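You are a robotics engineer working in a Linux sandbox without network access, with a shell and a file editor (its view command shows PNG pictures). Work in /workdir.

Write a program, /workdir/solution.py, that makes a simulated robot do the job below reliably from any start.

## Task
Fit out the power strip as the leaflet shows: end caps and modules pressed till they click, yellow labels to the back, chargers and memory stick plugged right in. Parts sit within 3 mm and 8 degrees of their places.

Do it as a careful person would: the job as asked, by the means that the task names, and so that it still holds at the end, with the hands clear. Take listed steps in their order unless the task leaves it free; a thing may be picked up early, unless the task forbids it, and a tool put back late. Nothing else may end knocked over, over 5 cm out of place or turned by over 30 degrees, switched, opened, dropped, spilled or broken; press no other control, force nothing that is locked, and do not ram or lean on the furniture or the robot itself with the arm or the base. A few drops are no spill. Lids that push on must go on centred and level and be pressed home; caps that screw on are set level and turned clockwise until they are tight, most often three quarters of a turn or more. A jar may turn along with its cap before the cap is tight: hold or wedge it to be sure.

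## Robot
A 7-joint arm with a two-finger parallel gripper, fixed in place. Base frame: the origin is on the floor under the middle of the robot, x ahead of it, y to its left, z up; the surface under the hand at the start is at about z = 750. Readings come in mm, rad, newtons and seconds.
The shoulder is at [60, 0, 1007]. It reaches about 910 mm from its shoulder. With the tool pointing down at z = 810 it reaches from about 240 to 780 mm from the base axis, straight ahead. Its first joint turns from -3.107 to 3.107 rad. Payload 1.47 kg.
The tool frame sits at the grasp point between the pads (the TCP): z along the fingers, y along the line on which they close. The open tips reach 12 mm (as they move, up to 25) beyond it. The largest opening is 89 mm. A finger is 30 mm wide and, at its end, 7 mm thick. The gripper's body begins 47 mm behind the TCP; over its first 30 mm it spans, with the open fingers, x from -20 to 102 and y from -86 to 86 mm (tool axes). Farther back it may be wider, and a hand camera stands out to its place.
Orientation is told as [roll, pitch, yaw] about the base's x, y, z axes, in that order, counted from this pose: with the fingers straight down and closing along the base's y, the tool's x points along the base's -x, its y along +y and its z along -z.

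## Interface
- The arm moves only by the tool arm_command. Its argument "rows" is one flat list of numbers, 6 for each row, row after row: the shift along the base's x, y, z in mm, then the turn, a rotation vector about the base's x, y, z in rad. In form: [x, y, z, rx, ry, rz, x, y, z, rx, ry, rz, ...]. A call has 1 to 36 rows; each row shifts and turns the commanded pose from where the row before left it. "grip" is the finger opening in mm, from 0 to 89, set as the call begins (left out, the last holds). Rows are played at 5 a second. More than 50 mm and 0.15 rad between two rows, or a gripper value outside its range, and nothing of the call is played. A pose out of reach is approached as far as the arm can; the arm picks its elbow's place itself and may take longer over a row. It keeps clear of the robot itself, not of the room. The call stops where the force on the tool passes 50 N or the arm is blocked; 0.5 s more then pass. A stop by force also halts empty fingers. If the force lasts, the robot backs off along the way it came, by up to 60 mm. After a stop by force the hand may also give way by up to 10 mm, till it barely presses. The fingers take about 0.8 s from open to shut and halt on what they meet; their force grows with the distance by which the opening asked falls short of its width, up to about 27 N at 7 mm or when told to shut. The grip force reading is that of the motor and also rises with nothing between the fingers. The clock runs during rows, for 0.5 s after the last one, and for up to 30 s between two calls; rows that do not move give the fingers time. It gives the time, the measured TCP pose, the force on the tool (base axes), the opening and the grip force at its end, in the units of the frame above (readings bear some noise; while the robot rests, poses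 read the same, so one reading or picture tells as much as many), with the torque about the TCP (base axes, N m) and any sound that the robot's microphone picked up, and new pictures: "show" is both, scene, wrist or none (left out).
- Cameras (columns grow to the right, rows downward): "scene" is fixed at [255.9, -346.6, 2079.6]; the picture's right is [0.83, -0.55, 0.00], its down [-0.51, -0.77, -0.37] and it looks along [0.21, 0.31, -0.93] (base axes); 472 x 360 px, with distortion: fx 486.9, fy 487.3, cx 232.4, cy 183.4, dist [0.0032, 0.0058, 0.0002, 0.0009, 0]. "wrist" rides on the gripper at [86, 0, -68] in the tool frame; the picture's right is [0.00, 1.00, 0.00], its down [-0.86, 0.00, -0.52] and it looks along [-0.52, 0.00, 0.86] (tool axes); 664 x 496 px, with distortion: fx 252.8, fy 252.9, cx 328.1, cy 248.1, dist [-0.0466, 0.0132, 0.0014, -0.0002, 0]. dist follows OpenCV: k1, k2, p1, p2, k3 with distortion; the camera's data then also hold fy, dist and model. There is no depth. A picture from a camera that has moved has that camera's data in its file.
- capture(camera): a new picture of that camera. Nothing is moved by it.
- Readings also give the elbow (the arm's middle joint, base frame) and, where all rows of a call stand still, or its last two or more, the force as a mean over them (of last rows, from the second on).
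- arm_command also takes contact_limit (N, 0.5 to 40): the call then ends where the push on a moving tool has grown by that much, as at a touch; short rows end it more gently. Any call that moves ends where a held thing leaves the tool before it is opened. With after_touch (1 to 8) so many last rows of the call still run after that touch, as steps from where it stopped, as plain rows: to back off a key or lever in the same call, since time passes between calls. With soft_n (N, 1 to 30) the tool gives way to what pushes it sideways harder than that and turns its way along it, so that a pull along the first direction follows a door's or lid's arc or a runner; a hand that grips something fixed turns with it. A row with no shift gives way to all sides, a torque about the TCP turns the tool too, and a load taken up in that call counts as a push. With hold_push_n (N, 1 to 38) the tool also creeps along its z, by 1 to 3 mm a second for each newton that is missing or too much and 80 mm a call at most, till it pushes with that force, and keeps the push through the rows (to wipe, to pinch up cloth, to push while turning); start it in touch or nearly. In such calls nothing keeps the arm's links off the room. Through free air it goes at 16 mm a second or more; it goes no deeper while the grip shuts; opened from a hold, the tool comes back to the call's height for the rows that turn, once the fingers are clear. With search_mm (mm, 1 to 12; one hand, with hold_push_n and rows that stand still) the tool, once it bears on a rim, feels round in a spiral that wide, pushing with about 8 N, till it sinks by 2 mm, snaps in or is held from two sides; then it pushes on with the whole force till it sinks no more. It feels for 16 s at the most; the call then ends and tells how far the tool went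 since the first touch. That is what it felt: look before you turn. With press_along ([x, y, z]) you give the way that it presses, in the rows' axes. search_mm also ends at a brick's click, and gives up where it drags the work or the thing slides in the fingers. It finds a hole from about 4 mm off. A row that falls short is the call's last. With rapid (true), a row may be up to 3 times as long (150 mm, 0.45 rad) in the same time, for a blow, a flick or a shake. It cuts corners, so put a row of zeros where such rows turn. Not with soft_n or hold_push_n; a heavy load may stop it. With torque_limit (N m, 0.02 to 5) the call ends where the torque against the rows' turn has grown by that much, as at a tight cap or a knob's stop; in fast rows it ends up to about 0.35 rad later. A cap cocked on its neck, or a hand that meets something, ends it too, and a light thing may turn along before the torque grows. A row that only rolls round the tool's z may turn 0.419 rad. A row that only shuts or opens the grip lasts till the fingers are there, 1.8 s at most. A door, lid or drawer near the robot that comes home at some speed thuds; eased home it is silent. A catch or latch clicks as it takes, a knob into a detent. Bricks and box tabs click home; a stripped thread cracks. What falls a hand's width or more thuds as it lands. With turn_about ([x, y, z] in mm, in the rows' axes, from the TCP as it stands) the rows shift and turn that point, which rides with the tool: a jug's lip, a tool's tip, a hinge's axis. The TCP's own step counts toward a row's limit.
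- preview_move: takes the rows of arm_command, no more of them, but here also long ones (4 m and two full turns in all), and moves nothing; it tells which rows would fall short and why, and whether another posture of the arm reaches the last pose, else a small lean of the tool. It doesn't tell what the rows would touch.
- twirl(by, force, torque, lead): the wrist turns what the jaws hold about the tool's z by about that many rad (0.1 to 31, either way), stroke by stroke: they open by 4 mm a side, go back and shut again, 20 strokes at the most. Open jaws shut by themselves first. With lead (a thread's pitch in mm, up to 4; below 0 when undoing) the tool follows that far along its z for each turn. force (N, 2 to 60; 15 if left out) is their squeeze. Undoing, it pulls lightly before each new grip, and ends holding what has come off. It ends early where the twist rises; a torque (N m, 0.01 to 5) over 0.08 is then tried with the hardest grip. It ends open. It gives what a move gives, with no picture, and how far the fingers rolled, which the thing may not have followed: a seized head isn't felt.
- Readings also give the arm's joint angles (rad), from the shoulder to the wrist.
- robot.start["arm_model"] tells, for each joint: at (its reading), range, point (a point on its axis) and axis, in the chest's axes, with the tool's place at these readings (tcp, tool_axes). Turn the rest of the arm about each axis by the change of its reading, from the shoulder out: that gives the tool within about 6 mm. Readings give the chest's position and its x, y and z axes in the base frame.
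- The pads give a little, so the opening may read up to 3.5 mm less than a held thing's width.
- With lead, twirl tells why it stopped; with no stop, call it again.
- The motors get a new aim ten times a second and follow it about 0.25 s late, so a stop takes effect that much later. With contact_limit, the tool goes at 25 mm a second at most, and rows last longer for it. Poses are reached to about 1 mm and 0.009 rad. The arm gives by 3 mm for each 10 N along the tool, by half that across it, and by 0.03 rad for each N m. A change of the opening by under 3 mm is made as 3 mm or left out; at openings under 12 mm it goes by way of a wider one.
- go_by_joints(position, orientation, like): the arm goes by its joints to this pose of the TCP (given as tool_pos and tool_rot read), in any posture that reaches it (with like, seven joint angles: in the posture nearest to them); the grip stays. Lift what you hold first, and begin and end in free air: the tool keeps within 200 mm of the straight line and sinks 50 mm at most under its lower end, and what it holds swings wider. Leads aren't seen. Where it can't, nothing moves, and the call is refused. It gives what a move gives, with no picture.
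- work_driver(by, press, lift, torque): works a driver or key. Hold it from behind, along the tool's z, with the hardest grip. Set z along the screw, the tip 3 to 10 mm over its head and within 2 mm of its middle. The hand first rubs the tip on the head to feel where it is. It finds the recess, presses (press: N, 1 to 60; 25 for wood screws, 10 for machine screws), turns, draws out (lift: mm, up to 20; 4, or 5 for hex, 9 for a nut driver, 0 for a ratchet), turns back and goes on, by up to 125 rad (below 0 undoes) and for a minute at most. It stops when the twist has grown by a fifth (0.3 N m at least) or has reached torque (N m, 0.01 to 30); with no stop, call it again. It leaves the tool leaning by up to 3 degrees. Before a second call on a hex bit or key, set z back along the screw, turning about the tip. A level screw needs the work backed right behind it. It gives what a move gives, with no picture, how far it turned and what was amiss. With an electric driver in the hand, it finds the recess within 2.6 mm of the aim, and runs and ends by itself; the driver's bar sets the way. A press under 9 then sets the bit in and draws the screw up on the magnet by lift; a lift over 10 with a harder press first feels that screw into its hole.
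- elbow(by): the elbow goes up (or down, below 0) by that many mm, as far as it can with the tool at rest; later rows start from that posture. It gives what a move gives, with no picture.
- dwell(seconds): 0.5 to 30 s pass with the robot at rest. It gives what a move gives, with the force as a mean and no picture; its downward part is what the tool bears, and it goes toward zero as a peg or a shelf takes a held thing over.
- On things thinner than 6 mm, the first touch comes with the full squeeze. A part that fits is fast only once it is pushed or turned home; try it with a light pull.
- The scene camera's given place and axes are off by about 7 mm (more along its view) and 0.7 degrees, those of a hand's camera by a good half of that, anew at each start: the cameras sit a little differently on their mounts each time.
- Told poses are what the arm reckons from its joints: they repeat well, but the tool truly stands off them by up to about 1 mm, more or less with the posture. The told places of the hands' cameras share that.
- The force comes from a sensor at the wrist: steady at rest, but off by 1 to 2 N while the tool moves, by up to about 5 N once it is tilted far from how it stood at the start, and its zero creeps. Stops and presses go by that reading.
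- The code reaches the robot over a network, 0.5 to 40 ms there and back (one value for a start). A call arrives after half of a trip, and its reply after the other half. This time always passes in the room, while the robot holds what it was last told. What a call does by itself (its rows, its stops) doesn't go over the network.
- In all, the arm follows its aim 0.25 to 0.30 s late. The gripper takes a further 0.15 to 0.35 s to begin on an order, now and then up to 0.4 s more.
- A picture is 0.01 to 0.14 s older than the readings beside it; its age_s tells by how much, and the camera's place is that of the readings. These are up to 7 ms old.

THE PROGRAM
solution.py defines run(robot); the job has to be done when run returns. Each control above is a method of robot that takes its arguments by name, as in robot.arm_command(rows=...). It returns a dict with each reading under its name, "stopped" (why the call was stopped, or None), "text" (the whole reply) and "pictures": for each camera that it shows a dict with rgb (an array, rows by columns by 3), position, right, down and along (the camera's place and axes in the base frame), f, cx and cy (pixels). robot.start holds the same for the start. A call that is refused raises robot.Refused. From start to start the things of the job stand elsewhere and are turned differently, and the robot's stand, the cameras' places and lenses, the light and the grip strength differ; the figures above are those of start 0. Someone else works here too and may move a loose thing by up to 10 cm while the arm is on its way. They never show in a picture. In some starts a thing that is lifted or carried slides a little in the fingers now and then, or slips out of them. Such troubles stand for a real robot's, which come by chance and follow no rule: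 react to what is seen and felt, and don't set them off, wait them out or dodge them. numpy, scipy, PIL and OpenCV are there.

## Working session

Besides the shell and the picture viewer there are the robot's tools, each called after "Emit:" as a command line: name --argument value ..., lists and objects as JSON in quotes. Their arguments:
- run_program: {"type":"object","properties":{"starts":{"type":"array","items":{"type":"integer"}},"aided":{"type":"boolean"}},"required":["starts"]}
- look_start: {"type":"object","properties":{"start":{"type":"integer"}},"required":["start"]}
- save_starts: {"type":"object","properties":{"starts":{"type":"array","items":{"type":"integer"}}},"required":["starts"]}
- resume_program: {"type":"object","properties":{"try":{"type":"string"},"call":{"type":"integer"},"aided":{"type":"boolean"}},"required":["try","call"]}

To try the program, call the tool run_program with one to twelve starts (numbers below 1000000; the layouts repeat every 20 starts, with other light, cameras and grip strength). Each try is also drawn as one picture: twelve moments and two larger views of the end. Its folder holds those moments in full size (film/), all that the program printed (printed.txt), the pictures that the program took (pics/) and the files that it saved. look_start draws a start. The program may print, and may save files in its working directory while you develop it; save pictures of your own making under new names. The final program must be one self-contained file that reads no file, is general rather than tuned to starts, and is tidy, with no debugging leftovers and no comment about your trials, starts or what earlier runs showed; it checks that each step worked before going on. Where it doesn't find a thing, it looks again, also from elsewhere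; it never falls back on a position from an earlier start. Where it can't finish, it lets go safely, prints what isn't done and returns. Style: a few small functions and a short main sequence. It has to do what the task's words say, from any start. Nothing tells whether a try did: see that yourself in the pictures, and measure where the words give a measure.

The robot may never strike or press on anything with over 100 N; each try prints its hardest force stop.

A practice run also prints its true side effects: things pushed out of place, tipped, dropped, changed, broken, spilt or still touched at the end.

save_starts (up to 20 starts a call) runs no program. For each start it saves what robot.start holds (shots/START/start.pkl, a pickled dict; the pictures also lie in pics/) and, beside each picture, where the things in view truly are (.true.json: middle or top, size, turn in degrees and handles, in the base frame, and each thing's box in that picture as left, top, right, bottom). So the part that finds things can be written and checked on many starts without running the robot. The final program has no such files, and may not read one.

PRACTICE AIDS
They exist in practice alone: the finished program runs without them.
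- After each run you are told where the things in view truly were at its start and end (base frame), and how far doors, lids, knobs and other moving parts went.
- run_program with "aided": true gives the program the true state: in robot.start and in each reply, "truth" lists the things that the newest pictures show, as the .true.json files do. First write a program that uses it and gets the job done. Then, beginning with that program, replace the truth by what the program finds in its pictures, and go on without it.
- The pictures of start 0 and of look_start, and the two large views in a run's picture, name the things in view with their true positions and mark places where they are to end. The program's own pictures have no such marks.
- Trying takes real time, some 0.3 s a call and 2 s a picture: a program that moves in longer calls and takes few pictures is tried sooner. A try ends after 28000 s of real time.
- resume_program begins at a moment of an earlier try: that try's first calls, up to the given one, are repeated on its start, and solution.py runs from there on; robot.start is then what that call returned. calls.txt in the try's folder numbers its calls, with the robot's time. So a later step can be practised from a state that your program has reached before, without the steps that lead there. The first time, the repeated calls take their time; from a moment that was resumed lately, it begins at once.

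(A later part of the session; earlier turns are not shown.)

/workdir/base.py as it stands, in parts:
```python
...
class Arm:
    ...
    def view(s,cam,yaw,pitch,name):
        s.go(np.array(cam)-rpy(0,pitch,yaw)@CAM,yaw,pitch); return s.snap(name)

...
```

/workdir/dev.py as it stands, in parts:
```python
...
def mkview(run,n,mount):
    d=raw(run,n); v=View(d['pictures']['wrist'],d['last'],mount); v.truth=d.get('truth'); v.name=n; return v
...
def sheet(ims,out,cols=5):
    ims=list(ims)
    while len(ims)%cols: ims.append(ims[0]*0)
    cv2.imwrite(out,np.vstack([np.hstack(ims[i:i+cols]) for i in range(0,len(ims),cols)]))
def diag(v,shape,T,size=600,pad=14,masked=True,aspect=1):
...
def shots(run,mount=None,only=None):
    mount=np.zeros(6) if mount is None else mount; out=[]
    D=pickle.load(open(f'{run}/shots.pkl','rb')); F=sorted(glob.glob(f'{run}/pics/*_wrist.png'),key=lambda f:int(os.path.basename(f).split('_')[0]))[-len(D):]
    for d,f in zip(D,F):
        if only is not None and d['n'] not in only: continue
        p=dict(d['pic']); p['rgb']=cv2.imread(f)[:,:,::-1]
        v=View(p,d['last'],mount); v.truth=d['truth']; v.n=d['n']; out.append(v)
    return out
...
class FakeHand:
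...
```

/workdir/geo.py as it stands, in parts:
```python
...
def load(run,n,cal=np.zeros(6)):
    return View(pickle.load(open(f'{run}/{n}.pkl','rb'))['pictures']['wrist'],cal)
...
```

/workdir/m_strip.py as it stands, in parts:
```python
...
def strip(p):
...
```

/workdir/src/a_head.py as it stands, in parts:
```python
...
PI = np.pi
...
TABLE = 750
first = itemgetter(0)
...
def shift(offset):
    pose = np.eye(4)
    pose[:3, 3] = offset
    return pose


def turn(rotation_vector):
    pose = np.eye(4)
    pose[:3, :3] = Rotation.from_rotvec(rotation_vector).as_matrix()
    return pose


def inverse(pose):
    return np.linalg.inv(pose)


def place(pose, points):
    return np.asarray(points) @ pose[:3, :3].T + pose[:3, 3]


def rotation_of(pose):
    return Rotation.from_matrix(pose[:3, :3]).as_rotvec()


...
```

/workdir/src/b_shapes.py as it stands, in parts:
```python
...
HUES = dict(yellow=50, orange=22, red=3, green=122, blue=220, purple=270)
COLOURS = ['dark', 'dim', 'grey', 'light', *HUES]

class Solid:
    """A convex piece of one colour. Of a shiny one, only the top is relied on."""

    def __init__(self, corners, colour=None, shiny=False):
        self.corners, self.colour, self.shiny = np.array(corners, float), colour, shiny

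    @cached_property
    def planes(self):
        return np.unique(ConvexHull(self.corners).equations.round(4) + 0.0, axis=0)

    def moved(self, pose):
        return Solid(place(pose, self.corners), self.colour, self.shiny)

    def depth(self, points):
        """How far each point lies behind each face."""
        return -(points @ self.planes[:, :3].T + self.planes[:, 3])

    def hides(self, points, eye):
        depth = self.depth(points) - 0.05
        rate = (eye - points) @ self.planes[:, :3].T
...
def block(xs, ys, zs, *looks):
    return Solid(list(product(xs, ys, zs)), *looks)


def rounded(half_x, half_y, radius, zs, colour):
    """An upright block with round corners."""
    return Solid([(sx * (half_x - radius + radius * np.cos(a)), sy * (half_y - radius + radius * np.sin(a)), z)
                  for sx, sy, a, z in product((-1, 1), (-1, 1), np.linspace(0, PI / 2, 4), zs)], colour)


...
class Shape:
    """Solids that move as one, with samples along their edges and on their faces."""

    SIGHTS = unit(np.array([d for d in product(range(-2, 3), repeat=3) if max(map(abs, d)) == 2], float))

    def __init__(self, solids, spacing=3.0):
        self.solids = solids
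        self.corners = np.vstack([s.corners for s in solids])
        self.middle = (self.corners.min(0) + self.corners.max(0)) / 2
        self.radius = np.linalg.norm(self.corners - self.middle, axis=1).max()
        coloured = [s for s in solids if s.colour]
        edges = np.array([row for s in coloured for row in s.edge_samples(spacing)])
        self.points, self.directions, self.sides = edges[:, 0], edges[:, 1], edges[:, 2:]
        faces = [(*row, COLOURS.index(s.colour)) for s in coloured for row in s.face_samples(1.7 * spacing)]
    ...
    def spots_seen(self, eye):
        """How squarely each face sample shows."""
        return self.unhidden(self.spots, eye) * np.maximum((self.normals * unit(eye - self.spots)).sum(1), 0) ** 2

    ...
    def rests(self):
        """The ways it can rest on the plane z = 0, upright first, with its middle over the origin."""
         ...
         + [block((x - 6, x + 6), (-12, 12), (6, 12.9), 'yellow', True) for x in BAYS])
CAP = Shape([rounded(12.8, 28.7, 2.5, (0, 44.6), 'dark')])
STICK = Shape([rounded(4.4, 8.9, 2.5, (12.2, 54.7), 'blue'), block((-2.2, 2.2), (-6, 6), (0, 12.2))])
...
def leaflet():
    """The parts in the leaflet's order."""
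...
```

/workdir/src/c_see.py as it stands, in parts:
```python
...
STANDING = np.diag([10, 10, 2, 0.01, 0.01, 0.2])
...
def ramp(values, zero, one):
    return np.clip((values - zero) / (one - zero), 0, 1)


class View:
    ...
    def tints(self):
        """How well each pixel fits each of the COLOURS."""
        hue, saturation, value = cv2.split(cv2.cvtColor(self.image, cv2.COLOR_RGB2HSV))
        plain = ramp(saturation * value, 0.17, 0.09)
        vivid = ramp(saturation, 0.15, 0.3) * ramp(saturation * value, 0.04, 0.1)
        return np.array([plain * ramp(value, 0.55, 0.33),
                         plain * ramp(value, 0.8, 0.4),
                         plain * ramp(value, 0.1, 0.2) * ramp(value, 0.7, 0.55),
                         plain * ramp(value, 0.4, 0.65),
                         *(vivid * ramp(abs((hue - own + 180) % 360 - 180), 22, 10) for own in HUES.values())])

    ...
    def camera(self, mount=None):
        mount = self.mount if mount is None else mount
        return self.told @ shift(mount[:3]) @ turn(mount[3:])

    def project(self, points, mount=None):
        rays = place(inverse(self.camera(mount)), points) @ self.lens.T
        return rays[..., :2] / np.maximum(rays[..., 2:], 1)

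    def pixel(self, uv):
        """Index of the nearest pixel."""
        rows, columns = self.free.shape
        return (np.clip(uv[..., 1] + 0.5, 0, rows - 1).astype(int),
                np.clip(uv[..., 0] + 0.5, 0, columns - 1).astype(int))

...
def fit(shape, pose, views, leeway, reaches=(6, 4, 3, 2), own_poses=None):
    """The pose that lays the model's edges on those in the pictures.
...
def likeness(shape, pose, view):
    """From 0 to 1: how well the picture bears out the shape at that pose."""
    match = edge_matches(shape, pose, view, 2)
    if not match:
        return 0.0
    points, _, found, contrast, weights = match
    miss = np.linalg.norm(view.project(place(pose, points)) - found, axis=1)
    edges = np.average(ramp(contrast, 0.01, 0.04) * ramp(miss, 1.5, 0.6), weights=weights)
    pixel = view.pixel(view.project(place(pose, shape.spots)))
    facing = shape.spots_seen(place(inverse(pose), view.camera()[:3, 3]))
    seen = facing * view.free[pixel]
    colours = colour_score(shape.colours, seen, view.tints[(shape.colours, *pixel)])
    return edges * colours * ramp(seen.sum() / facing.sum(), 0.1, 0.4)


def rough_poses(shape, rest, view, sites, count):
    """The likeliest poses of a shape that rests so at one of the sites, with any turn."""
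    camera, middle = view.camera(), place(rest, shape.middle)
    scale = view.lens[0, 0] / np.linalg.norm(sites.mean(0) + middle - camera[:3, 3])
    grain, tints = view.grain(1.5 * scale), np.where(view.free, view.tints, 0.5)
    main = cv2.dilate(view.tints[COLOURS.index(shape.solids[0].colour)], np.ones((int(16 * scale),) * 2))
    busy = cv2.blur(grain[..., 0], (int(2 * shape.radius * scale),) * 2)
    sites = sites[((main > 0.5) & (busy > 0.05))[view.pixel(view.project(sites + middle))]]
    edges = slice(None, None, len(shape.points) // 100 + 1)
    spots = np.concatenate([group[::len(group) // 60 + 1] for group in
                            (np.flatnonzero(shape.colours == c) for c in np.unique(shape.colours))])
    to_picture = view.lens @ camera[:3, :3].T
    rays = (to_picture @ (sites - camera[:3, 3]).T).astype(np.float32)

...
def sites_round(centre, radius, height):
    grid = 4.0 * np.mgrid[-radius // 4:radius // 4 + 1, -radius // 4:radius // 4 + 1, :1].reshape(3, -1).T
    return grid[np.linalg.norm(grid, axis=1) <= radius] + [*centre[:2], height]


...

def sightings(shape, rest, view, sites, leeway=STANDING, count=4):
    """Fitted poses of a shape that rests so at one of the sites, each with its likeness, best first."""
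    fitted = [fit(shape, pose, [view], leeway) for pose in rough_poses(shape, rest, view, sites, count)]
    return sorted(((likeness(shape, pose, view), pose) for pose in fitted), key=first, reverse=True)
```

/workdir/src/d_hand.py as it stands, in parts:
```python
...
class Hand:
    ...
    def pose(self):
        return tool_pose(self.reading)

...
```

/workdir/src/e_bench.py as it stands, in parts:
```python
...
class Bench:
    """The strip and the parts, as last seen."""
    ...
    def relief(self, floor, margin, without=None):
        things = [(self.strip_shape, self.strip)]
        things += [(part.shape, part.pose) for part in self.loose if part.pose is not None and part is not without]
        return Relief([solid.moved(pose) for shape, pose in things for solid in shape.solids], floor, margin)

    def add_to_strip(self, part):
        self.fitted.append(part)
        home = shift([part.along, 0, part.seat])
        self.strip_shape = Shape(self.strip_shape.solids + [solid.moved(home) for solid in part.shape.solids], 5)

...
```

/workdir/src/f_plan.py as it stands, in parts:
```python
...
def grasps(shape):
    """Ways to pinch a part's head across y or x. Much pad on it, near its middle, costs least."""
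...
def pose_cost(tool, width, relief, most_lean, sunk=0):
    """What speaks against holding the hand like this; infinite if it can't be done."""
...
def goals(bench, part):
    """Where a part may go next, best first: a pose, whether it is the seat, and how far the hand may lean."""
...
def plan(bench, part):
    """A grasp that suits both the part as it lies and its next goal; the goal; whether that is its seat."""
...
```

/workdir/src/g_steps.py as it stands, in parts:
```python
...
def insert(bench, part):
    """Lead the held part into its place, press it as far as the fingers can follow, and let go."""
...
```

```bash
cd /workdir && export OMP_NUM_THREADS=1 OPENBLAS_NUM_THREADS=1 && cat > t_tip.py <<'E'
from dev import *
import dev
b=Bench(FakeHand(np.zeros(6))); b.strip=shift([618.4,60,750])@turn(Z*np.radians(-91))
for p in b.parts[:7]: b.add_to_strip(p)
v=b.parts[7]
b.work_spots=lambda part: []
for c,yw in (([447,164],23),([407,237],-145),([441,-259],-34)):
  for k in (1,2):
    rest=v.shape.rests[k]; head=rest[:3,2]
    for hd in (203,215,146):
        v.pose=shift([*c,750])@turn(Z*(np.radians(hd)-np.arctan2(head[1],head[0])))@rest; v.staged=True
        try: g,goal,seat=plan(b,v); t=v.pose@g.tool; t2=goal@g.tool; print(c,k,hd,'ok',t[:3,2],t2[:3,2])
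        except Trouble as e:
            table=b.relief(TABLE+1,2,v); picks=[g for g in grasps(v.shape) if pose_cost(v.pose@g.tool,g.width,table,1.05)<np.inf]
            goal=next(goals(b,v))[0]
            print(c,k,hd,'fail',len(picks),'max pick lean',max(np.degrees(np.arccos(-(v.pose@g.tool)[2,2])) for g in picks),'min place lean',min(np.degrees(np.arccos(-(goal@g.tool)[2,2])) for g in picks))
E
python t_tip.py; grep -h '^@\(356\|367\|375\)' runs/010_start1/log.txt | cut -c1-120 >/dev/null; sed -n '/^@356/,/^@367 close/p' runs/010_start1/log.txt | cut -c1-120
```

```text
[447, 164] 1 203 fail 280 max pick lean 54.56021118310121 min place lean 29.99999999999998
[447, 164] 1 215 fail 277 max pick lean 54.56021118310119 min place lean 30.000000000000004
[447, 164] 1 146 ok [ 0.58 -0.39 -0.71] [-0.53  0.36 -0.77]
[447, 164] 2 203 fail 278 max pick lean 54.56021118310119 min place lean 30.000000000000004
[447, 164] 2 215 fail 275 max pick lean 54.56021118310119 min place lean 29.99999999999998
[447, 164] 2 146 ok [ 0.58 -0.39 -0.71] [-0.53  0.36 -0.77]
[407, 237] 1 203 ok [ 0.75  0.32 -0.58] [-0.46 -0.2  -0.87]
[407, 237] 1 215 ok [ 0.67  0.47 -0.58] [-0.41 -0.29 -0.87]
[407, 237] 1 146 ok [ 0.68 -0.46 -0.58] [-0.41  0.28 -0.87]
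[407, 237] 2 203 ok [ 0.75  0.32 -0.58] [-0.46 -0.2  -0.87]
[407, 237] 2 215 ok [ 0.67  0.47 -0.58] [-0.41 -0.29 -0.87]
[407, 237] 2 146 ok [ 0.68 -0.46 -0.58] [-0.41  0.28 -0.87]
[441, -259] 1 203 ok [ 0.75  0.32 -0.58] [-0.46 -0.2  -0.87]
[441, -259] 1 215 ok [ 0.67  0.47 -0.58] [-0.41 -0.29 -0.87]
[441, -259] 1 146 ok [ 0.68 -0.46 -0.58] [-0.41  0.28 -0.87]
[441, -259] 2 203 ok [ 0.75  0.32 -0.58] [-0.46 -0.2  -0.87]
[441, -259] 2 215 ok [ 0.67  0.47 -0.58] [-0.41 -0.29 -0.87]
[441, -259] 2 146 ok [ 0.68 -0.46 -0.58] [-0.41  0.28 -0.87]
@356 held video module 0.83 at [447.  163.5 788.4] yaw -157 tilt 83 ERR [-0.  -0.5 -2.6] dyaw -175.1 ttilt 85 moved [-0.
   #357 p[439.4, 160.5, 798.7] r[0.004, 0.114, -2.742] F[-0.2, 0.6, -0.7] op 44.7 {'contact_limit': 8} 
   #358 p[439.8, 160.6, 788.8] r[0.004, 0.114, -2.742] F[-0.2, 0.6, 0.6] op 44.7 {'contact_limit': 5} ['stopped in row 2
   #359 p[440.1, 160.8, 788.7] r[0.004, 0.114, -2.742] F[-2.2, -0.1, 6.3] op 44.7  
   #360 p[440.2, 160.9, 788.7] r[0.004, 0.115, -2.742] F[-1.6, 0.1, 5.9] op 44.7  
   #361 p[439.2, 160.9, 788.8] r[0.004, 0.114, -2.742] F[0.3, 0.7, 0.2] op 44.7  
   #362 p[439.2, 160.9, 788.9] r[0.004, 0.114, -2.742] F[0.0, 0.8, -0.4] op 54.9 {'grip': 54.7} 
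   #363 p[438.8, 160.9, 833.6] r[0.004, 0.114, -2.742] F[-0.2, 1.0, -0.7] op 54.9  
   #364 p[441.6, 161.2, 832.4] r[0.002, 0.079, -2.744] F[-0.4, 0.7, -0.2] op 54.9  
   #365 p[440.4, 162.0, 830.5] r[0.002, 0.079, -2.742] F[-0.3, 0.8, -0.5] op 54.9 {'contact_limit': 8} 
   #366 p[440.4, 162.0, 830.5] r[0.002, 0.079, -2.742] F[-0.4, 0.8, -0.6] op 88.9 {'grip': 89.0} 
@367 not at its place video module 0.23 at [446.6 164.  758.3] yaw -157 tilt 85 ERR [-0.4 -0.  -1.7] dyaw 179.9 ttilt 85
@367 close video module 0.71 at [446.4 163.6 760.1] yaw 23 tilt 85 ERR [-0.6 -0.4  0.1] dyaw -0.2 ttilt 85
```

```bash
cd /workdir && cat > t_v.py <<'E'
from dev import *
import re
def mount_of(run):
    l=[l for l in open(f'{run}/log.txt') if 'calibrated' in l][0]
    return np.array(re.findall(r'\[([^\]]*)\]',l)[1].split(),float)/[1,1,1,57.3,57.3,57.3]
def around(v,c,r=45,size=300,gain=1):
    uv=v.project(np.array(c,float)); s=size/2/(r*253/np.linalg.norm(v.camera()[:3,3]-c))
    M=np.array([[-s,0,size/2+s*uv[0]],[0,-s,size/2+s*uv[1]]])
    return cv2.warpAffine((np.clip(v.image*.8*gain,0,1)**.6*255).astype(np.uint8)[:,:,::-1].copy(),M,(size,size),flags=cv2.INTER_CUBIC)
E
python - <<'E'
import sys; sys.path.insert(0,'/workdir')
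from t_v import *
run='runs/010_start4'; m=mount_of(run)
V=shots(run,m,[301,343,346,365,368,388,420,499,517,522]); ims=[]
for v in V:
    t=[t for t in v.truth if t['name']=='end cap']
    c=min((t['centre'] for t in t),key=lambda c:np.linalg.norm(np.array(c)[:2]-v.tool[:2,3])) if t else [405,-148,772]
    ims.append(around(v,c,size=240,gain=3))
sheet(ims,'v/a.png',5)
E
```

```text
(no output)
```

View /workdir/v/a.png

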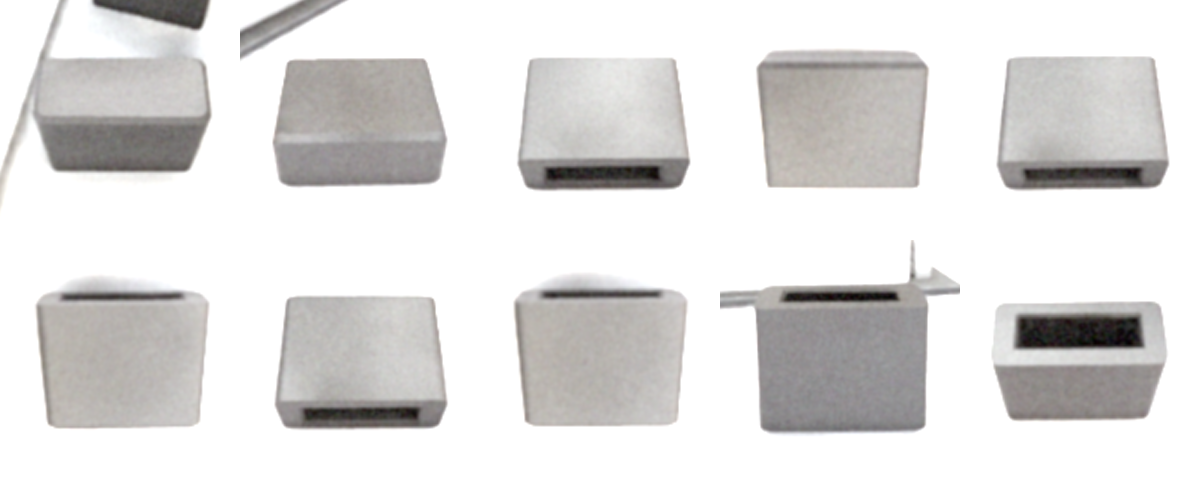

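```bash
cd /workdir && export OMP_NUM_THREADS=1 OPENBLAS_NUM_THREADS=1 && cat >> t_v.py <<'E'
def cases(run,kind):
    out=[]
    for l in open(f'{run}/log.txt'):
        m=re.match(rf'@(\d+) {kind} (.*?) ([\d.]+|nan) at \[([^\]]*)\] yaw (\S+) tilt (\S+)',l)
        if m: out.append((int(m[1]),m[2],np.array(m[4].split(),float),float(m[5]),float(m[6])))
    V={v.n:v for v in shots(run,mount_of(run),[o[0] for o in out])}; P={p.name:p for p in leaflet()}; R=[]
    for n,name,c,yw,tl in out:
        v=V[n]; ts=[t for t in v.truth if t['name']==('end cap' if 'cap' in name else name)]
        if ts: R.append((v,P[name],min(ts,key=lambda t:np.linalg.norm(c-t['centre'])),yw))
    return R
def upright(shape,t,yw=None): return shift(t['centre'])@turn(Z*np.radians(t['yaw']))@shift(-shape.middle)
E
cat > t_cap.py <<'E'
from t_v import *
runs=['runs/009_start13','runs/010_start0','runs/010_start1','runs/010_start4','runs/010_start8']
def cap(hx,hy,r,H,ch):
    a=rounded(hx,hy,r,(0,H-ch),'dark').corners; b=rounded(hx-ch,hy-ch,max(r-ch,.5),(H,H),'dark').corners
    return Shape([Solid(np.vstack([a,b]) if ch else a,'dark')])
C={k:[c for r in runs for c in cases(r,k) if 'cap' in c[1].name and c[2]['tilt']<2] for k in('close','held','check')}
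for dims in [(12.8,28.7,2.5,44.6,0),(13,29,2.5,45,1.5),(13,29,2.5,45,2),(13,29,3,45,3),(12.8,28.7,2.5,44.6,2)]:
    S=cap(*dims); s=''
    for k,cs in C.items():
        E=[]
        for v,p,t,yw in cs:
            T=upright(S,t); F=fit(S,T,[v],np.diag([3,3,3,.01,.01,.1]),(4,3,2))
            E.append([*(v.tool[:3,:3].T@(place(F,S.middle)-t['centre'])),likeness(S,F,v)])
        s+=f' {k}({len(E)}) {np.mean(E,0)} sd{np.std(E,0)[[0,2]].round(1)}'
    print(dims,s)
print(C['close'][0][2])
E
python t_cap.py
```

```text
numpy/_core/fromnumeric.py:3860: RuntimeWarning: Mean of empty slice.
  return _methods._mean(a, axis=axis, dtype=dtype,
numpy/_core/_methods.py:144: RuntimeWarning: invalid value encountered in scalar divide
  ret = ret.dtype.type(ret / rcount)
numpy/_core/_methods.py:222: RuntimeWarning: Degrees of freedom <= 0 for slice
  ret = _var(a, axis=axis, dtype=dtype, out=out, ddof=ddof,
numpy/_core/_methods.py:180: RuntimeWarning: invalid value encountered in divide
  arrmean = um.true_divide(arrmean, div, out=arrmean,
numpy/_core/_methods.py:214: RuntimeWarning: invalid value encountered in scalar divide
  ret = ret.dtype.type(ret / rcount)
Traceback (most recent call last):
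  File "/workdir/t_cap.py", line 14, in <module>
    s+=f' {k}({len(E)}) {np.mean(E,0)} sd{np.std(E,0)[[0,2]].round(1)}'
                                          ~~~~~~~~~~~^^^^^^^
IndexError: invalid index to scalar variable.
```

```bash
cd /workdir && export OMP_NUM_THREADS=1 OPENBLAS_NUM_THREADS=1 && sed -i 's/(\[\\d.\]+|nan) at /([\\d.]+|nan) (?:\\[[^\\]]*\\] )?at /' t_v.py && python t_cap.py 2>&1 | tail -8
```

```text
(12.8, 28.7, 2.5, 44.6, 0)  close(38) [-0.97 -0.03  2.14  0.92] sd[0.4 0.6] held(48) [-1.02 -0.09  2.12  0.76] sd[0.6 0.8] check(7) [-1.27  0.05  1.41  0.61] sd[0.7 0.4]
(13, 29, 2.5, 45, 1.5)  close(38) [-1.19  0.02  1.51  0.96] sd[0.4 0.5] held(48) [-0.97 -0.04  1.5   0.91] sd[0.7 0.8] check(7) [-0.83  0.35  2.    0.62] sd[0.6 1. ]
(13, 29, 2.5, 45, 2)  close(38) [-0.99  0.02  0.88  0.93] sd[0.4 0.5] held(48) [-0.49 -0.02  0.71  0.88] sd[0.7 0.8] check(7) [-0.81  0.35  1.49  0.6 ] sd[0.7 1.1]
(13, 29, 3, 45, 3)  close(38) [-0.63  0.03 -0.25  0.94] sd[0.4 0.6] held(48) [ 0.33  0.03 -0.7   0.89] sd[0.8 0.9] check(7) [-0.84  0.03  0.65  0.6 ] sd[0.7 0.8]
(12.8, 28.7, 2.5, 44.6, 2)  close(38) [-0.19  0.01 -0.51  0.95] sd[0.4 0.6] held(48) [ 0.33  0.04 -0.28  0.88] sd[0.7 0.8] check(7) [-0.26  0.06  0.46  0.6 ] sd[0.7 0.8]
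{'name': 'end cap', 'centre': [526.0, -361.0, 776.0], 'size': [26.0, 58.0, 45.0], 'yaw': -68.0, 'tilt': 0, 'foot_top_z': [754.0, 799.0]}
```

```bash
cd /workdir && export OMP_NUM_THREADS=1 OPENBLAS_NUM_THREADS=1 && python - <<'E'
p='src/b_shapes.py'; s=open(p).read()
s=s.replace('''def rounded(half_x, half_y, radius, zs, colour):
    """An upright block with round corners."""
    return Solid([(sx * (half_x - radius + radius * np.cos(a)), sy * (half_y - radius + radius * np.sin(a)), z)
                  for sx, sy, a, z in product((-1, 1), (-1, 1), np.linspace(0, PI / 2, 4), zs)], colour)
''','''def rounded(half_x, half_y, radius, zs, colour, chamfer=0):
    """An upright block with round corners and a chamfer round its top."""
    rings = {(radius, zs[0]), (radius, zs[1] - chamfer), (radius - chamfer, zs[1])}
    return Solid([(sx * (half_x - radius + r * np.cos(a)), sy * (half_y - radius + r * np.sin(a)), z)
                  for sx, sy, a, (r, z) in product((-1, 1), (-1, 1), np.linspace(0, PI / 2, 4), rings)], colour)
''')
s=s.replace("CAP = Shape([rounded(12.8, 28.7, 2.5, (0, 44.6), 'dark')])","CAP = Shape([rounded(12.8, 28.7, 2.5, (0, 44.6), 'charcoal', 2), block((-6.8, 6.8), (-21.4, 21.4), (-0.15, 0.5), 'black')])")
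s=s.replace("COLOURS = ['dark', 'dim',","COLOURS = ['black', 'charcoal', 'dark', 'dim',")
open(p,'w').write(s)
p='src/c_see.py'; s=open(p).read()
s=s.replace("return np.array([plain * ramp(value, 0.55, 0.33),","return np.array([ramp(value, 0.09, 0.05),\n                         plain * ramp(value, 0.03, 0.06) * ramp(value, 0.55, 0.33),\n                         plain * ramp(value, 0.55, 0.33),")
s=s.replace("ramp(seen.sum() / facing.sum(), 0.1, 0.4)","ramp(seen.sum() / (facing.sum() + 1e-6), 0.1, 0.4)")
open(p,'w').write(s)
E
cat > t_cap2.py <<'E'
from t_v import *
import pickle
runs=['runs/009_start13','runs/010_start0','runs/010_start1','runs/010_start4','runs/010_start8']
M=pickle.load(open('mounts.pkl','rb'))
for s in STARTS:
    run=f'runs/007_start{s}'; o=[]
    for i in range(12):
        try: v=mkview(run,f'p{i}',M[s])
        except Exception as e: continue
        for t in v.truth:
            if t['name']=='end cap' and np.linalg.norm(np.array(t['centre'][:2])-v.tool[:2,3])<40:
                T=fit(CAP,upright(CAP,t),[v],STANDING); val=v.image.max(2)[v.pixel(v.project(place(T,CAP.spots)))][CAP.spots_seen(place(inverse(T),v.camera()[:3,3]))>.1]
                F=T@shift(CAP.middle)@turn(PI*Y)@shift(-CAP.middle)
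                o.append(f'{likeness(CAP,T,v):.2f}/{likeness(CAP,fit(CAP,F,[v],STANDING),v):.2f} val{np.percentile(val,[2,20,90])}')
    print(s,*o)
run='runs/010_start4'
for v,p,t,yw in cases(run,'close'):
    if t['tilt']>45:
        r=[]
        for rest in CAP.rests:
            f=sightings(CAP,rest,v,sites_round(t['centre'],12,750)); r.append(round(float(f[0][0]),2) if f else 0)
        print(v.n,t['tilt'],r)
E
python t_cap2.py
```

```text
20 0.97/0.40 val[0.06 0.07 0.2 ] 0.94/0.39 val[0.06 0.08 0.22]
21 0.93/0.39 val[0.06 0.08 0.21] 0.97/0.40 val[0.07 0.1  0.21]
22 0.93/0.38 val[0.04 0.06 0.19] 0.93/0.38 val[0.05 0.07 0.2 ]
24 0.96/0.40 val[0.06 0.08 0.23] 0.99/0.41 val[0.06 0.08 0.25]
25 0.87/0.37 val[0.07 0.08 0.23] 0.88/0.40 val[0.06 0.08 0.28]
28 0.95/0.40 val[0.06 0.08 0.22] 0.99/0.41 val[0.06 0.08 0.26]
29 0.95/0.39 val[0.05 0.07 0.2 ] 0.96/0.39 val[0.06 0.08 0.21]
31 0.98/0.39 val[0.07 0.1  0.19] 0.98/0.39 val[0.08 0.11 0.24]
32 0.91/0.39 val[0.08 0.1  0.21] 0.97/0.40 val[0.08 0.09 0.27]
35 0.85/0.33 val[0.04 0.06 0.18] 0.94/0.40 val[0.04 0.06 0.24]
36 0.94/0.33 val[0.09 0.11 0.21] 0.99/0.40 val[0.07 0.1  0.2 ] 1.00/0.40 val[0.09 0.12 0.22]
38 0.95/0.39 val[0.06 0.08 0.25] 0.98/0.39 val[0.06 0.08 0.31]
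343 90 [0.74, 1.0, 1.0, 0.22, 0.22, 0.17]
346 90 [0.34, 0.85, 0.85, 0.37, 0.37, 0]
365 90 [0.57, 1.0, 1.0, 0.76, 0.75, 0]
368 90 [0.4, 0.88, 0.88, 0.45, 0.45, 0]
388 90 [0.53, 0.96, 0.94, 0.5, 0.49, 0]
393 90 [0.5, 0.9, 0.9, 0.47, 0.48, 0]
398 90 [0.51, 0.97, 0.96, 0.49, 0.49, 0]
417 90 [0.56, 1.0, 1.0, 0.61, 0.62, 0]
420 90 [0.38, 0.87, 0.87, 0.44, 0.44, 0]
438 90 [0.36, 0.88, 0.88, 0.46, 0.46, 0]
457 90 [0.5, 1.0, 1.0, 0.31, 0.4, 0]
476 90 [0.58, 1.0, 1.0, 0.71, 0.71, 0]
479 90 [0.43, 0.87, 0.87, 0.42, 0.42, 0]
499 90 [0.32, 0.97, 0.96, 0.31, 0.48, 0]
708 180 [0.66, 0.41, 0.39, 0.33, 0.41, 0.88]
```

```bash
cd /workdir && export OMP_NUM_THREADS=1 OPENBLAS_NUM_THREADS=1 && sed -i 's/ramp(value, 0.09, 0.05),/ramp(value, 0.05, 0.03),/; s/plain \* ramp(value, 0.03, 0.06) \* ramp(value, 0.55, 0.33)/plain * ramp(value, 0.025, 0.045) * ramp(value, 0.55, 0.33)/' src/c_see.py && cat > t_held.py <<'E'
from t_v import *
runs=sys.argv[1:] or ['runs/009_start13','runs/010_start0','runs/010_start1']
C=[c for r in runs for c in cases(r,'held') if c[2]['tilt']<6 and 'cap' not in c[1].name]
ims=[]
for v,p,t,yw in C:
    S=p.shape; T=upright(S,t); s=f"{p.name[:12]:12} tt{t['tilt']}"
    pads=place(v.tool,18*Z); R=v.tool[:3,:3]
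    for sw in (.05,.015):
        lee=np.kron(np.eye(2),R)@np.diag([1,.5,3,.005,sw,.005])
        F=fit(S,T,[v],lee,(5,3,2,2))
        s+=f" | {likeness(S,F,v):.2f} tip{(R.T@(F-T)[:3,3])[[0,2]].round(1)} sw{np.degrees(R.T@rotation_of(F@inverse(T)))[1]:.1f}"
    print(s)
    if p.plug: ims.append(diag(v,S,T,240)[::-1,::-1]); ims.append(around(v,t['centre'],40,240))
sheet(ims,'v/a.png',6)
E
python t_held.py
```

```text
switch modul tt1 | 0.66 tip[-1.1 -0.6] sw0.2 | 0.66 tip[-1.1 -0.6] sw0.2
white socket tt1 | 0.64 tip[-0.9 -0.1] sw0.2 | 0.64 tip[-1.  -0.1] sw0.2
orange socke tt0 | 0.93 tip[-0.4 -0.4] sw1.0 | 0.92 tip[-0.5 -0.4] sw0.8
usb module   tt0 | 0.77 tip[-1.3 -0.3] sw-0.6 | 0.78 tip[-1.3 -0.2] sw-0.4
network modu tt0 | 0.78 tip[-1.  -0.6] sw-0.9 | 0.73 tip[-0.6 -0.9] sw0.3
video module tt1 | 0.74 tip[-1.7 -0.1] sw-1.0 | 0.79 tip[-1.7  0. ] sw-0.4
blank module tt1 | 0.74 tip[-0.6  0.1] sw-0.3 | 0.73 tip[-0.6  0.1] sw-0.2
white charge tt0 | 0.45 tip[0.5 0.7] sw0.9 | 0.43 tip[0.1 0.3] sw0.2
black charge tt0 | 0.53 tip[-0.2  1.1] sw0.3 | 0.56 tip[-0.4  1.1] sw-0.1
memory stick tt1 | 0.53 tip[1.5 0.5] sw2.5 | 0.25 tip[-0.  -0.3] sw0.0
switch modul tt0 | 0.67 tip[-0.7  0.1] sw-0.4 | 0.67 tip[-0.7  0.2] sw-0.3
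white socket tt0 | 0.77 tip[0.3 0.8] sw1.7 | 0.77 tip[0.1 0.9] sw1.4
orange socke tt1 | 0.95 tip[-0.2  1.6] sw0.7 | 0.96 tip[-0.3  1.6] sw0.6
usb module   tt4 | 0.91 tip[-1.3  1.1] sw-2.9 | 0.78 tip[-0.9  2.6] sw-0.8
network modu tt0 | 0.85 tip[0.1 1.7] sw2.1 | 0.79 tip[0.1 1.1] sw1.2
video module tt0 | 0.79 tip[0.5 0.6] sw0.9 | 0.75 tip[0.4 0.6] sw0.2
video module tt0 | 0.91 tip[-0.1  1.9] sw1.8 | 0.88 tip[-0.3  1.3] sw0.8
blank module tt0 | 0.73 tip[-0.3  2.4] sw2.1 | 0.65 tip[0.2 1.2] sw1.2
white charge tt0 | 0.25 tip[-0.1 -0.3] sw-0.0 | 0.24 tip[-0.1 -0.4] sw0.0
black charge tt0 | 0.49 tip[-0.1 -0.6] sw-0.2 | 0.45 tip[ 0.  -0.6] sw-0.0
memory stick tt0 | 0.63 tip[0.5 0.1] sw1.0 | 0.42 tip[ 0.  -0.4] sw0.1
switch modul tt1 | 0.62 tip[-1.1  1.1] sw-0.9 | 0.59 tip[-1.   1.2] sw-0.1
white socket tt1 | 0.68 tip[0.9 1.4] sw2.1 | 0.71 tip[0.4 1.6] sw1.6
orange socke tt0 | 0.94 tip[-0.7  2. ] sw0.0 | 0.94 tip[-0.7  2. ] sw0.0
orange socke tt0 | 0.92 tip[0.5 1.2] sw1.6 | 0.93 tip[0.3 1.3] sw1.4
usb module   tt0 | 0.93 tip[-0.2  1.2] sw0.8 | 0.91 tip[-0.1  0.9] sw0.5
network modu tt3 | 0.71 tip[-1.2  1.5] sw-2.3 | 0.66 tip[-1.   2.8] sw-0.7
```

View /workdir/v/a.png

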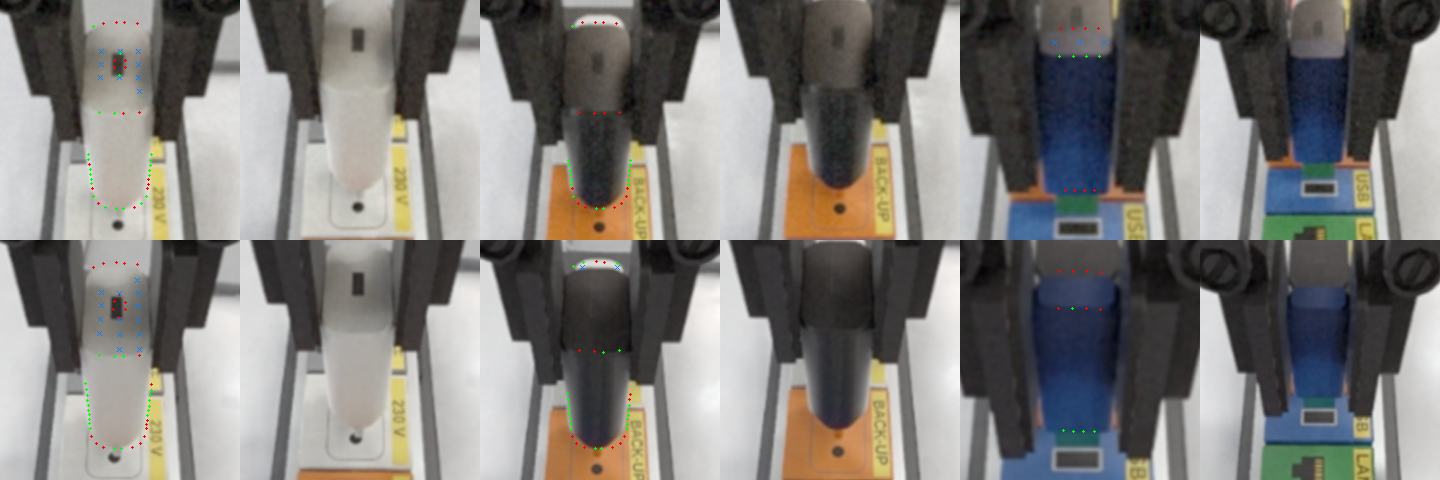

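```bash
cd /workdir && export OMP_NUM_THREADS=1 OPENBLAS_NUM_THREADS=1 && cp -r src src_v1 && python - <<'E'
def sub(p,a,b):
    s=open(p).read(); assert s.count(a)==1,(p,a,s.count(a)); open(p,'w').write(s.replace(a,b))
p='src/b_shapes.py'
sub(p,'''    """Solids that move as one, with samples along their edges and on their faces."""
''','''    """Solids that move as one, with samples along their edges and on their faces.

    Of a part's solids, the first is its head and the second its foot, which goes into the strip.
    """
''')
sub(p,'''    @cached_property
    def rests(self):''','''    @cached_property
    def without_foot(self):
        return Shape(self.solids[:1] + self.solids[2:])

    @cached_property
    def rests(self):''')
sub(p,"CAP = Shape([rounded(12.8, 28.7, 2.5, (0, 44.6), 'charcoal', 2), block(","CAP = Shape([rounded(12.8, 28.7, 2.5, (0, 44.6), 'charcoal', 2),\n             block(")
p='src/c_see.py'
sub(p,'''def sightings(shape, rest, view, sites, leeway=STANDING, count=4):
    """Fitted poses of a shape that rests so at one of the sites, each with its likeness, best first."""
    fitted = [fit(shape, pose, [view], leeway) for pose in rough_poses(shape, rest, view, sites, count)]
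    return sorted(((likeness(shape, pose, view), pose) for pose in fitted), key=first, reverse=True)
''','''def sighting(shape, guess, view, leeway=STANDING):
    """The likeness and the pose that fits best near a guess."""
    pose = fit(shape, guess, [view], leeway, (max(6, round(5 * view.scale(guess[:3, 3]))), 5, 4, 3, 2))
    return likeness(shape, pose, view), pose


def sightings(shape, rest, view, sites, leeway=STANDING):
    """Those of a shape that rests so at one of the sites, best first."""
    found = [sighting(shape, pose, view, leeway) for pose in rough_poses(shape, rest, view, sites, 4)]
    return sorted(found, key=first, reverse=True)
''')
sub(p,'''    def pixel(self, uv):''','''    def scale(self, point):
        """Pixels to the mm at a point."""
        return self.lens[0, 0] / np.linalg.norm(point - self.told[:3, 3])

    def pixel(self, uv):''')
sub(p,"scale = view.lens[0, 0] / np.linalg.norm(sites.mean(0) + middle - camera[:3, 3])","scale = view.scale(sites.mean(0) + middle)")
E
cat > t_ly.py <<'E'
from t_v import *
import time
run='runs/010_start1'; P=leaflet()[7]
for v in shots(run,mount_of(run),[348,367,387,407,427,447,463,479,499,519]):
    t=[t for t in v.truth if t['name']==P.name][0]; r=[]; t0=time.time()
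    for h in (748,750,752):
      for rest in P.shape.rests[1:3]:
        f=sightings(P.shape,rest,v,sites_round(np.array(t['centre'])+np.random.randn(3)*2,12,h)); r.append(f'{f[0][0]:.2f}' if f else '-')
    print(v.n,*r,round(time.time()-t0,1))
E
python t_ly.py
```

```text
348 0.76 0.89 0.89 0.46 0.85 0.36 0.5
367 0.87 0.89 0.28 0.25 0.86 0.25 0.4
387 0.88 0.24 0.89 0.89 0.88 0.89 0.5
407 0.97 0.96 0.95 0.96 0.95 0.95 0.5
427 0.94 0.96 0.95 0.95 0.23 0.29 0.4
447 0.26 0.95 0.66 0.94 0.95 0.83 0.4
463 0.92 0.92 0.92 0.92 0.85 0.29 0.4
479 0.95 0.21 0.23 0.94 0.74 0.22 0.5
499 0.21 0.45 0.34 0.21 0.83 0.17 0.4
519 0.86 0.22 0.32 0.21 0.31 0.24 0.4
```

```bash
cd /workdir && export OMP_NUM_THREADS=1 OPENBLAS_NUM_THREADS=1 && cat > t_ly2.py <<'E'
from t_v import *
run='runs/010_start1'; P=leaflet()[7]; ims=[]; np.random.seed(1)
for v in shots(run,mount_of(run),[499,519,479]):
    t=[t for t in v.truth if t['name']==P.name][0]
    R=rough_poses(P.shape,P.shape.rests[1],v,sites_round(np.array(t['centre'])+[1.5,-1,0],12,750),4)
    for T in R[:2]:
        s,F=sighting(P.shape,T,v); print(v.n,t['yaw'],'rough',place(T,P.shape.middle)-t['centre'],round(yaw(T)),'fit',place(F,P.shape.middle)-t['centre'],round(yaw(F)),round(s,2))
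        ims+=[diag(v,P.shape,T,260),diag(v,P.shape,F,260)]
sheet(ims,'v/a.png',4)
E
python t_ly2.py
```

```text
479 23.0 rough [-2.5  -5.    0.37] 180 fit [-0.7  -2.79  0.31] -168 0.38
479 23.0 rough [-6.5  -1.    0.37] -131 fit [-5.11 -0.1   0.64] -138 0.22
499 34.0 rough [-2.5  -5.    0.37] -164 fit [-0.05 -2.18 -0.15] -155 0.4
499 34.0 rough [-2.5  -5.    0.37] -115 fit [-2.25 -4.1   0.13] -119 0.2
519 35.0 rough [-6.5  -1.    0.37] -131 fit [-1.49  0.5  -0.84] -141 0.55
519 35.0 rough [-6.5  -1.    0.37] -65 fit [-2.43  0.44  0.87] -62 0.21
```

View /workdir/v/a.png

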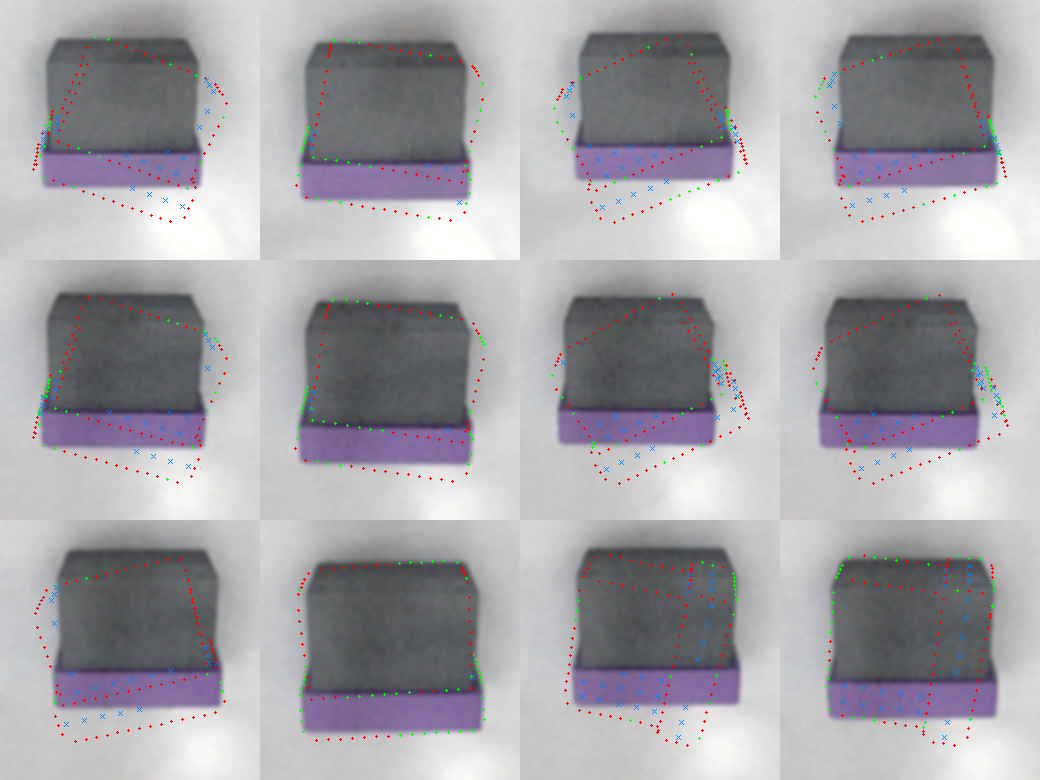

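```bash
cd /workdir && export OMP_NUM_THREADS=1 OPENBLAS_NUM_THREADS=1 && sed -i 's/np.ones((int(16 \* scale),) \* 2)/np.ones((int(36 * scale),) * 2)/' src/c_see.py && python t_ly.py && cat t_survey.py
```

```text
348 0.89 0.89 0.89 0.89 0.85 0.84 0.6
367 0.89 0.89 0.87 0.89 0.90 0.89 0.5
387 0.88 0.88 0.89 0.89 0.88 0.89 0.5
407 0.97 0.97 0.95 0.95 0.96 0.95 0.4
427 0.95 0.95 0.95 0.95 0.94 0.94 0.4
447 0.95 0.95 0.95 0.95 0.94 0.94 0.4
463 0.92 0.93 0.93 0.92 0.84 0.85 0.4
479 0.94 0.93 0.94 0.94 0.94 0.94 0.4
499 0.89 0.89 0.89 0.89 0.83 0.83 0.4
519 0.88 0.88 0.88 0.88 0.87 0.87 0.4
from dev import *
import dev
dev.LOG=lambda *a:None
for s in map(int,sys.argv[1:]):
    t0=time.time(); m=np.zeros(6); V=shots(f'runs/008_start{s}',m); b=Bench(FakeHand(m)); b.views=V
    tr={(t['name'],tuple(t['centre'])):t for v in V for t in v.truth if 'size' in t}
    T=tpose([t for t in tr.values() if t['name']=='power strip'][0]); S=b.strip_shape
    own=[(v,sightings(S,S.rests[0],v,sites_round(T[:3,3],30,750),UNCALIBRATED)) for v in V]; own=[(v,f[0][1]) for v,f in own if f and f[0][0]>.6]
    b.strip=fit(S,T,[o[0] for o in own],np.diag([.3,.3,.3,1e-4,1e-4,.005]),(6,4,3,2,2),own_poses=[o[1] for o in own])
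    sc={}; dev.LOG=lambda *a:sc.__setitem__(a[1],a[2])
    b.find_parts(); out=[]
    for p in b.parts:
        if p.pose is None: out.append(p.name[:7]+':NONE'); continue
        e=min(np.linalg.norm(p.middle-t['centre']) for t in tr.values() if t['name'] in p.name)
        out.append(f'{p.name[:7]}:{sc[p.name]:.2f}/{e:.0f}')
    t1=time.time(); pl=[]
    print(s,' '.join(out),round(t1-t0),'spots',len(b.work_spots(b.parts[7])))
    for p in b.parts if os.environ.get('PLAN') else []:
        try:
            g,goal,seat=plan(b,p); t=p.pose@g.tool; top=p.shape.corners[:,2].max()
            pl.append(f"{p.name[:5]}:{'S' if seat else goal[:2,3].round()} w{g.width} l{np.degrees(np.arccos(-t[2,2])):.0f} x{g.tool[0,3]:.0f} d{top-g.tool[2,3]+tip_reach(g.width):.0f}")
        except Trouble as e: pl.append(p.name[:5]+':FAIL')
        b.add_to_strip(p)
    if pl: print('    ',' | '.join(pl),round(time.time()-t1))
```

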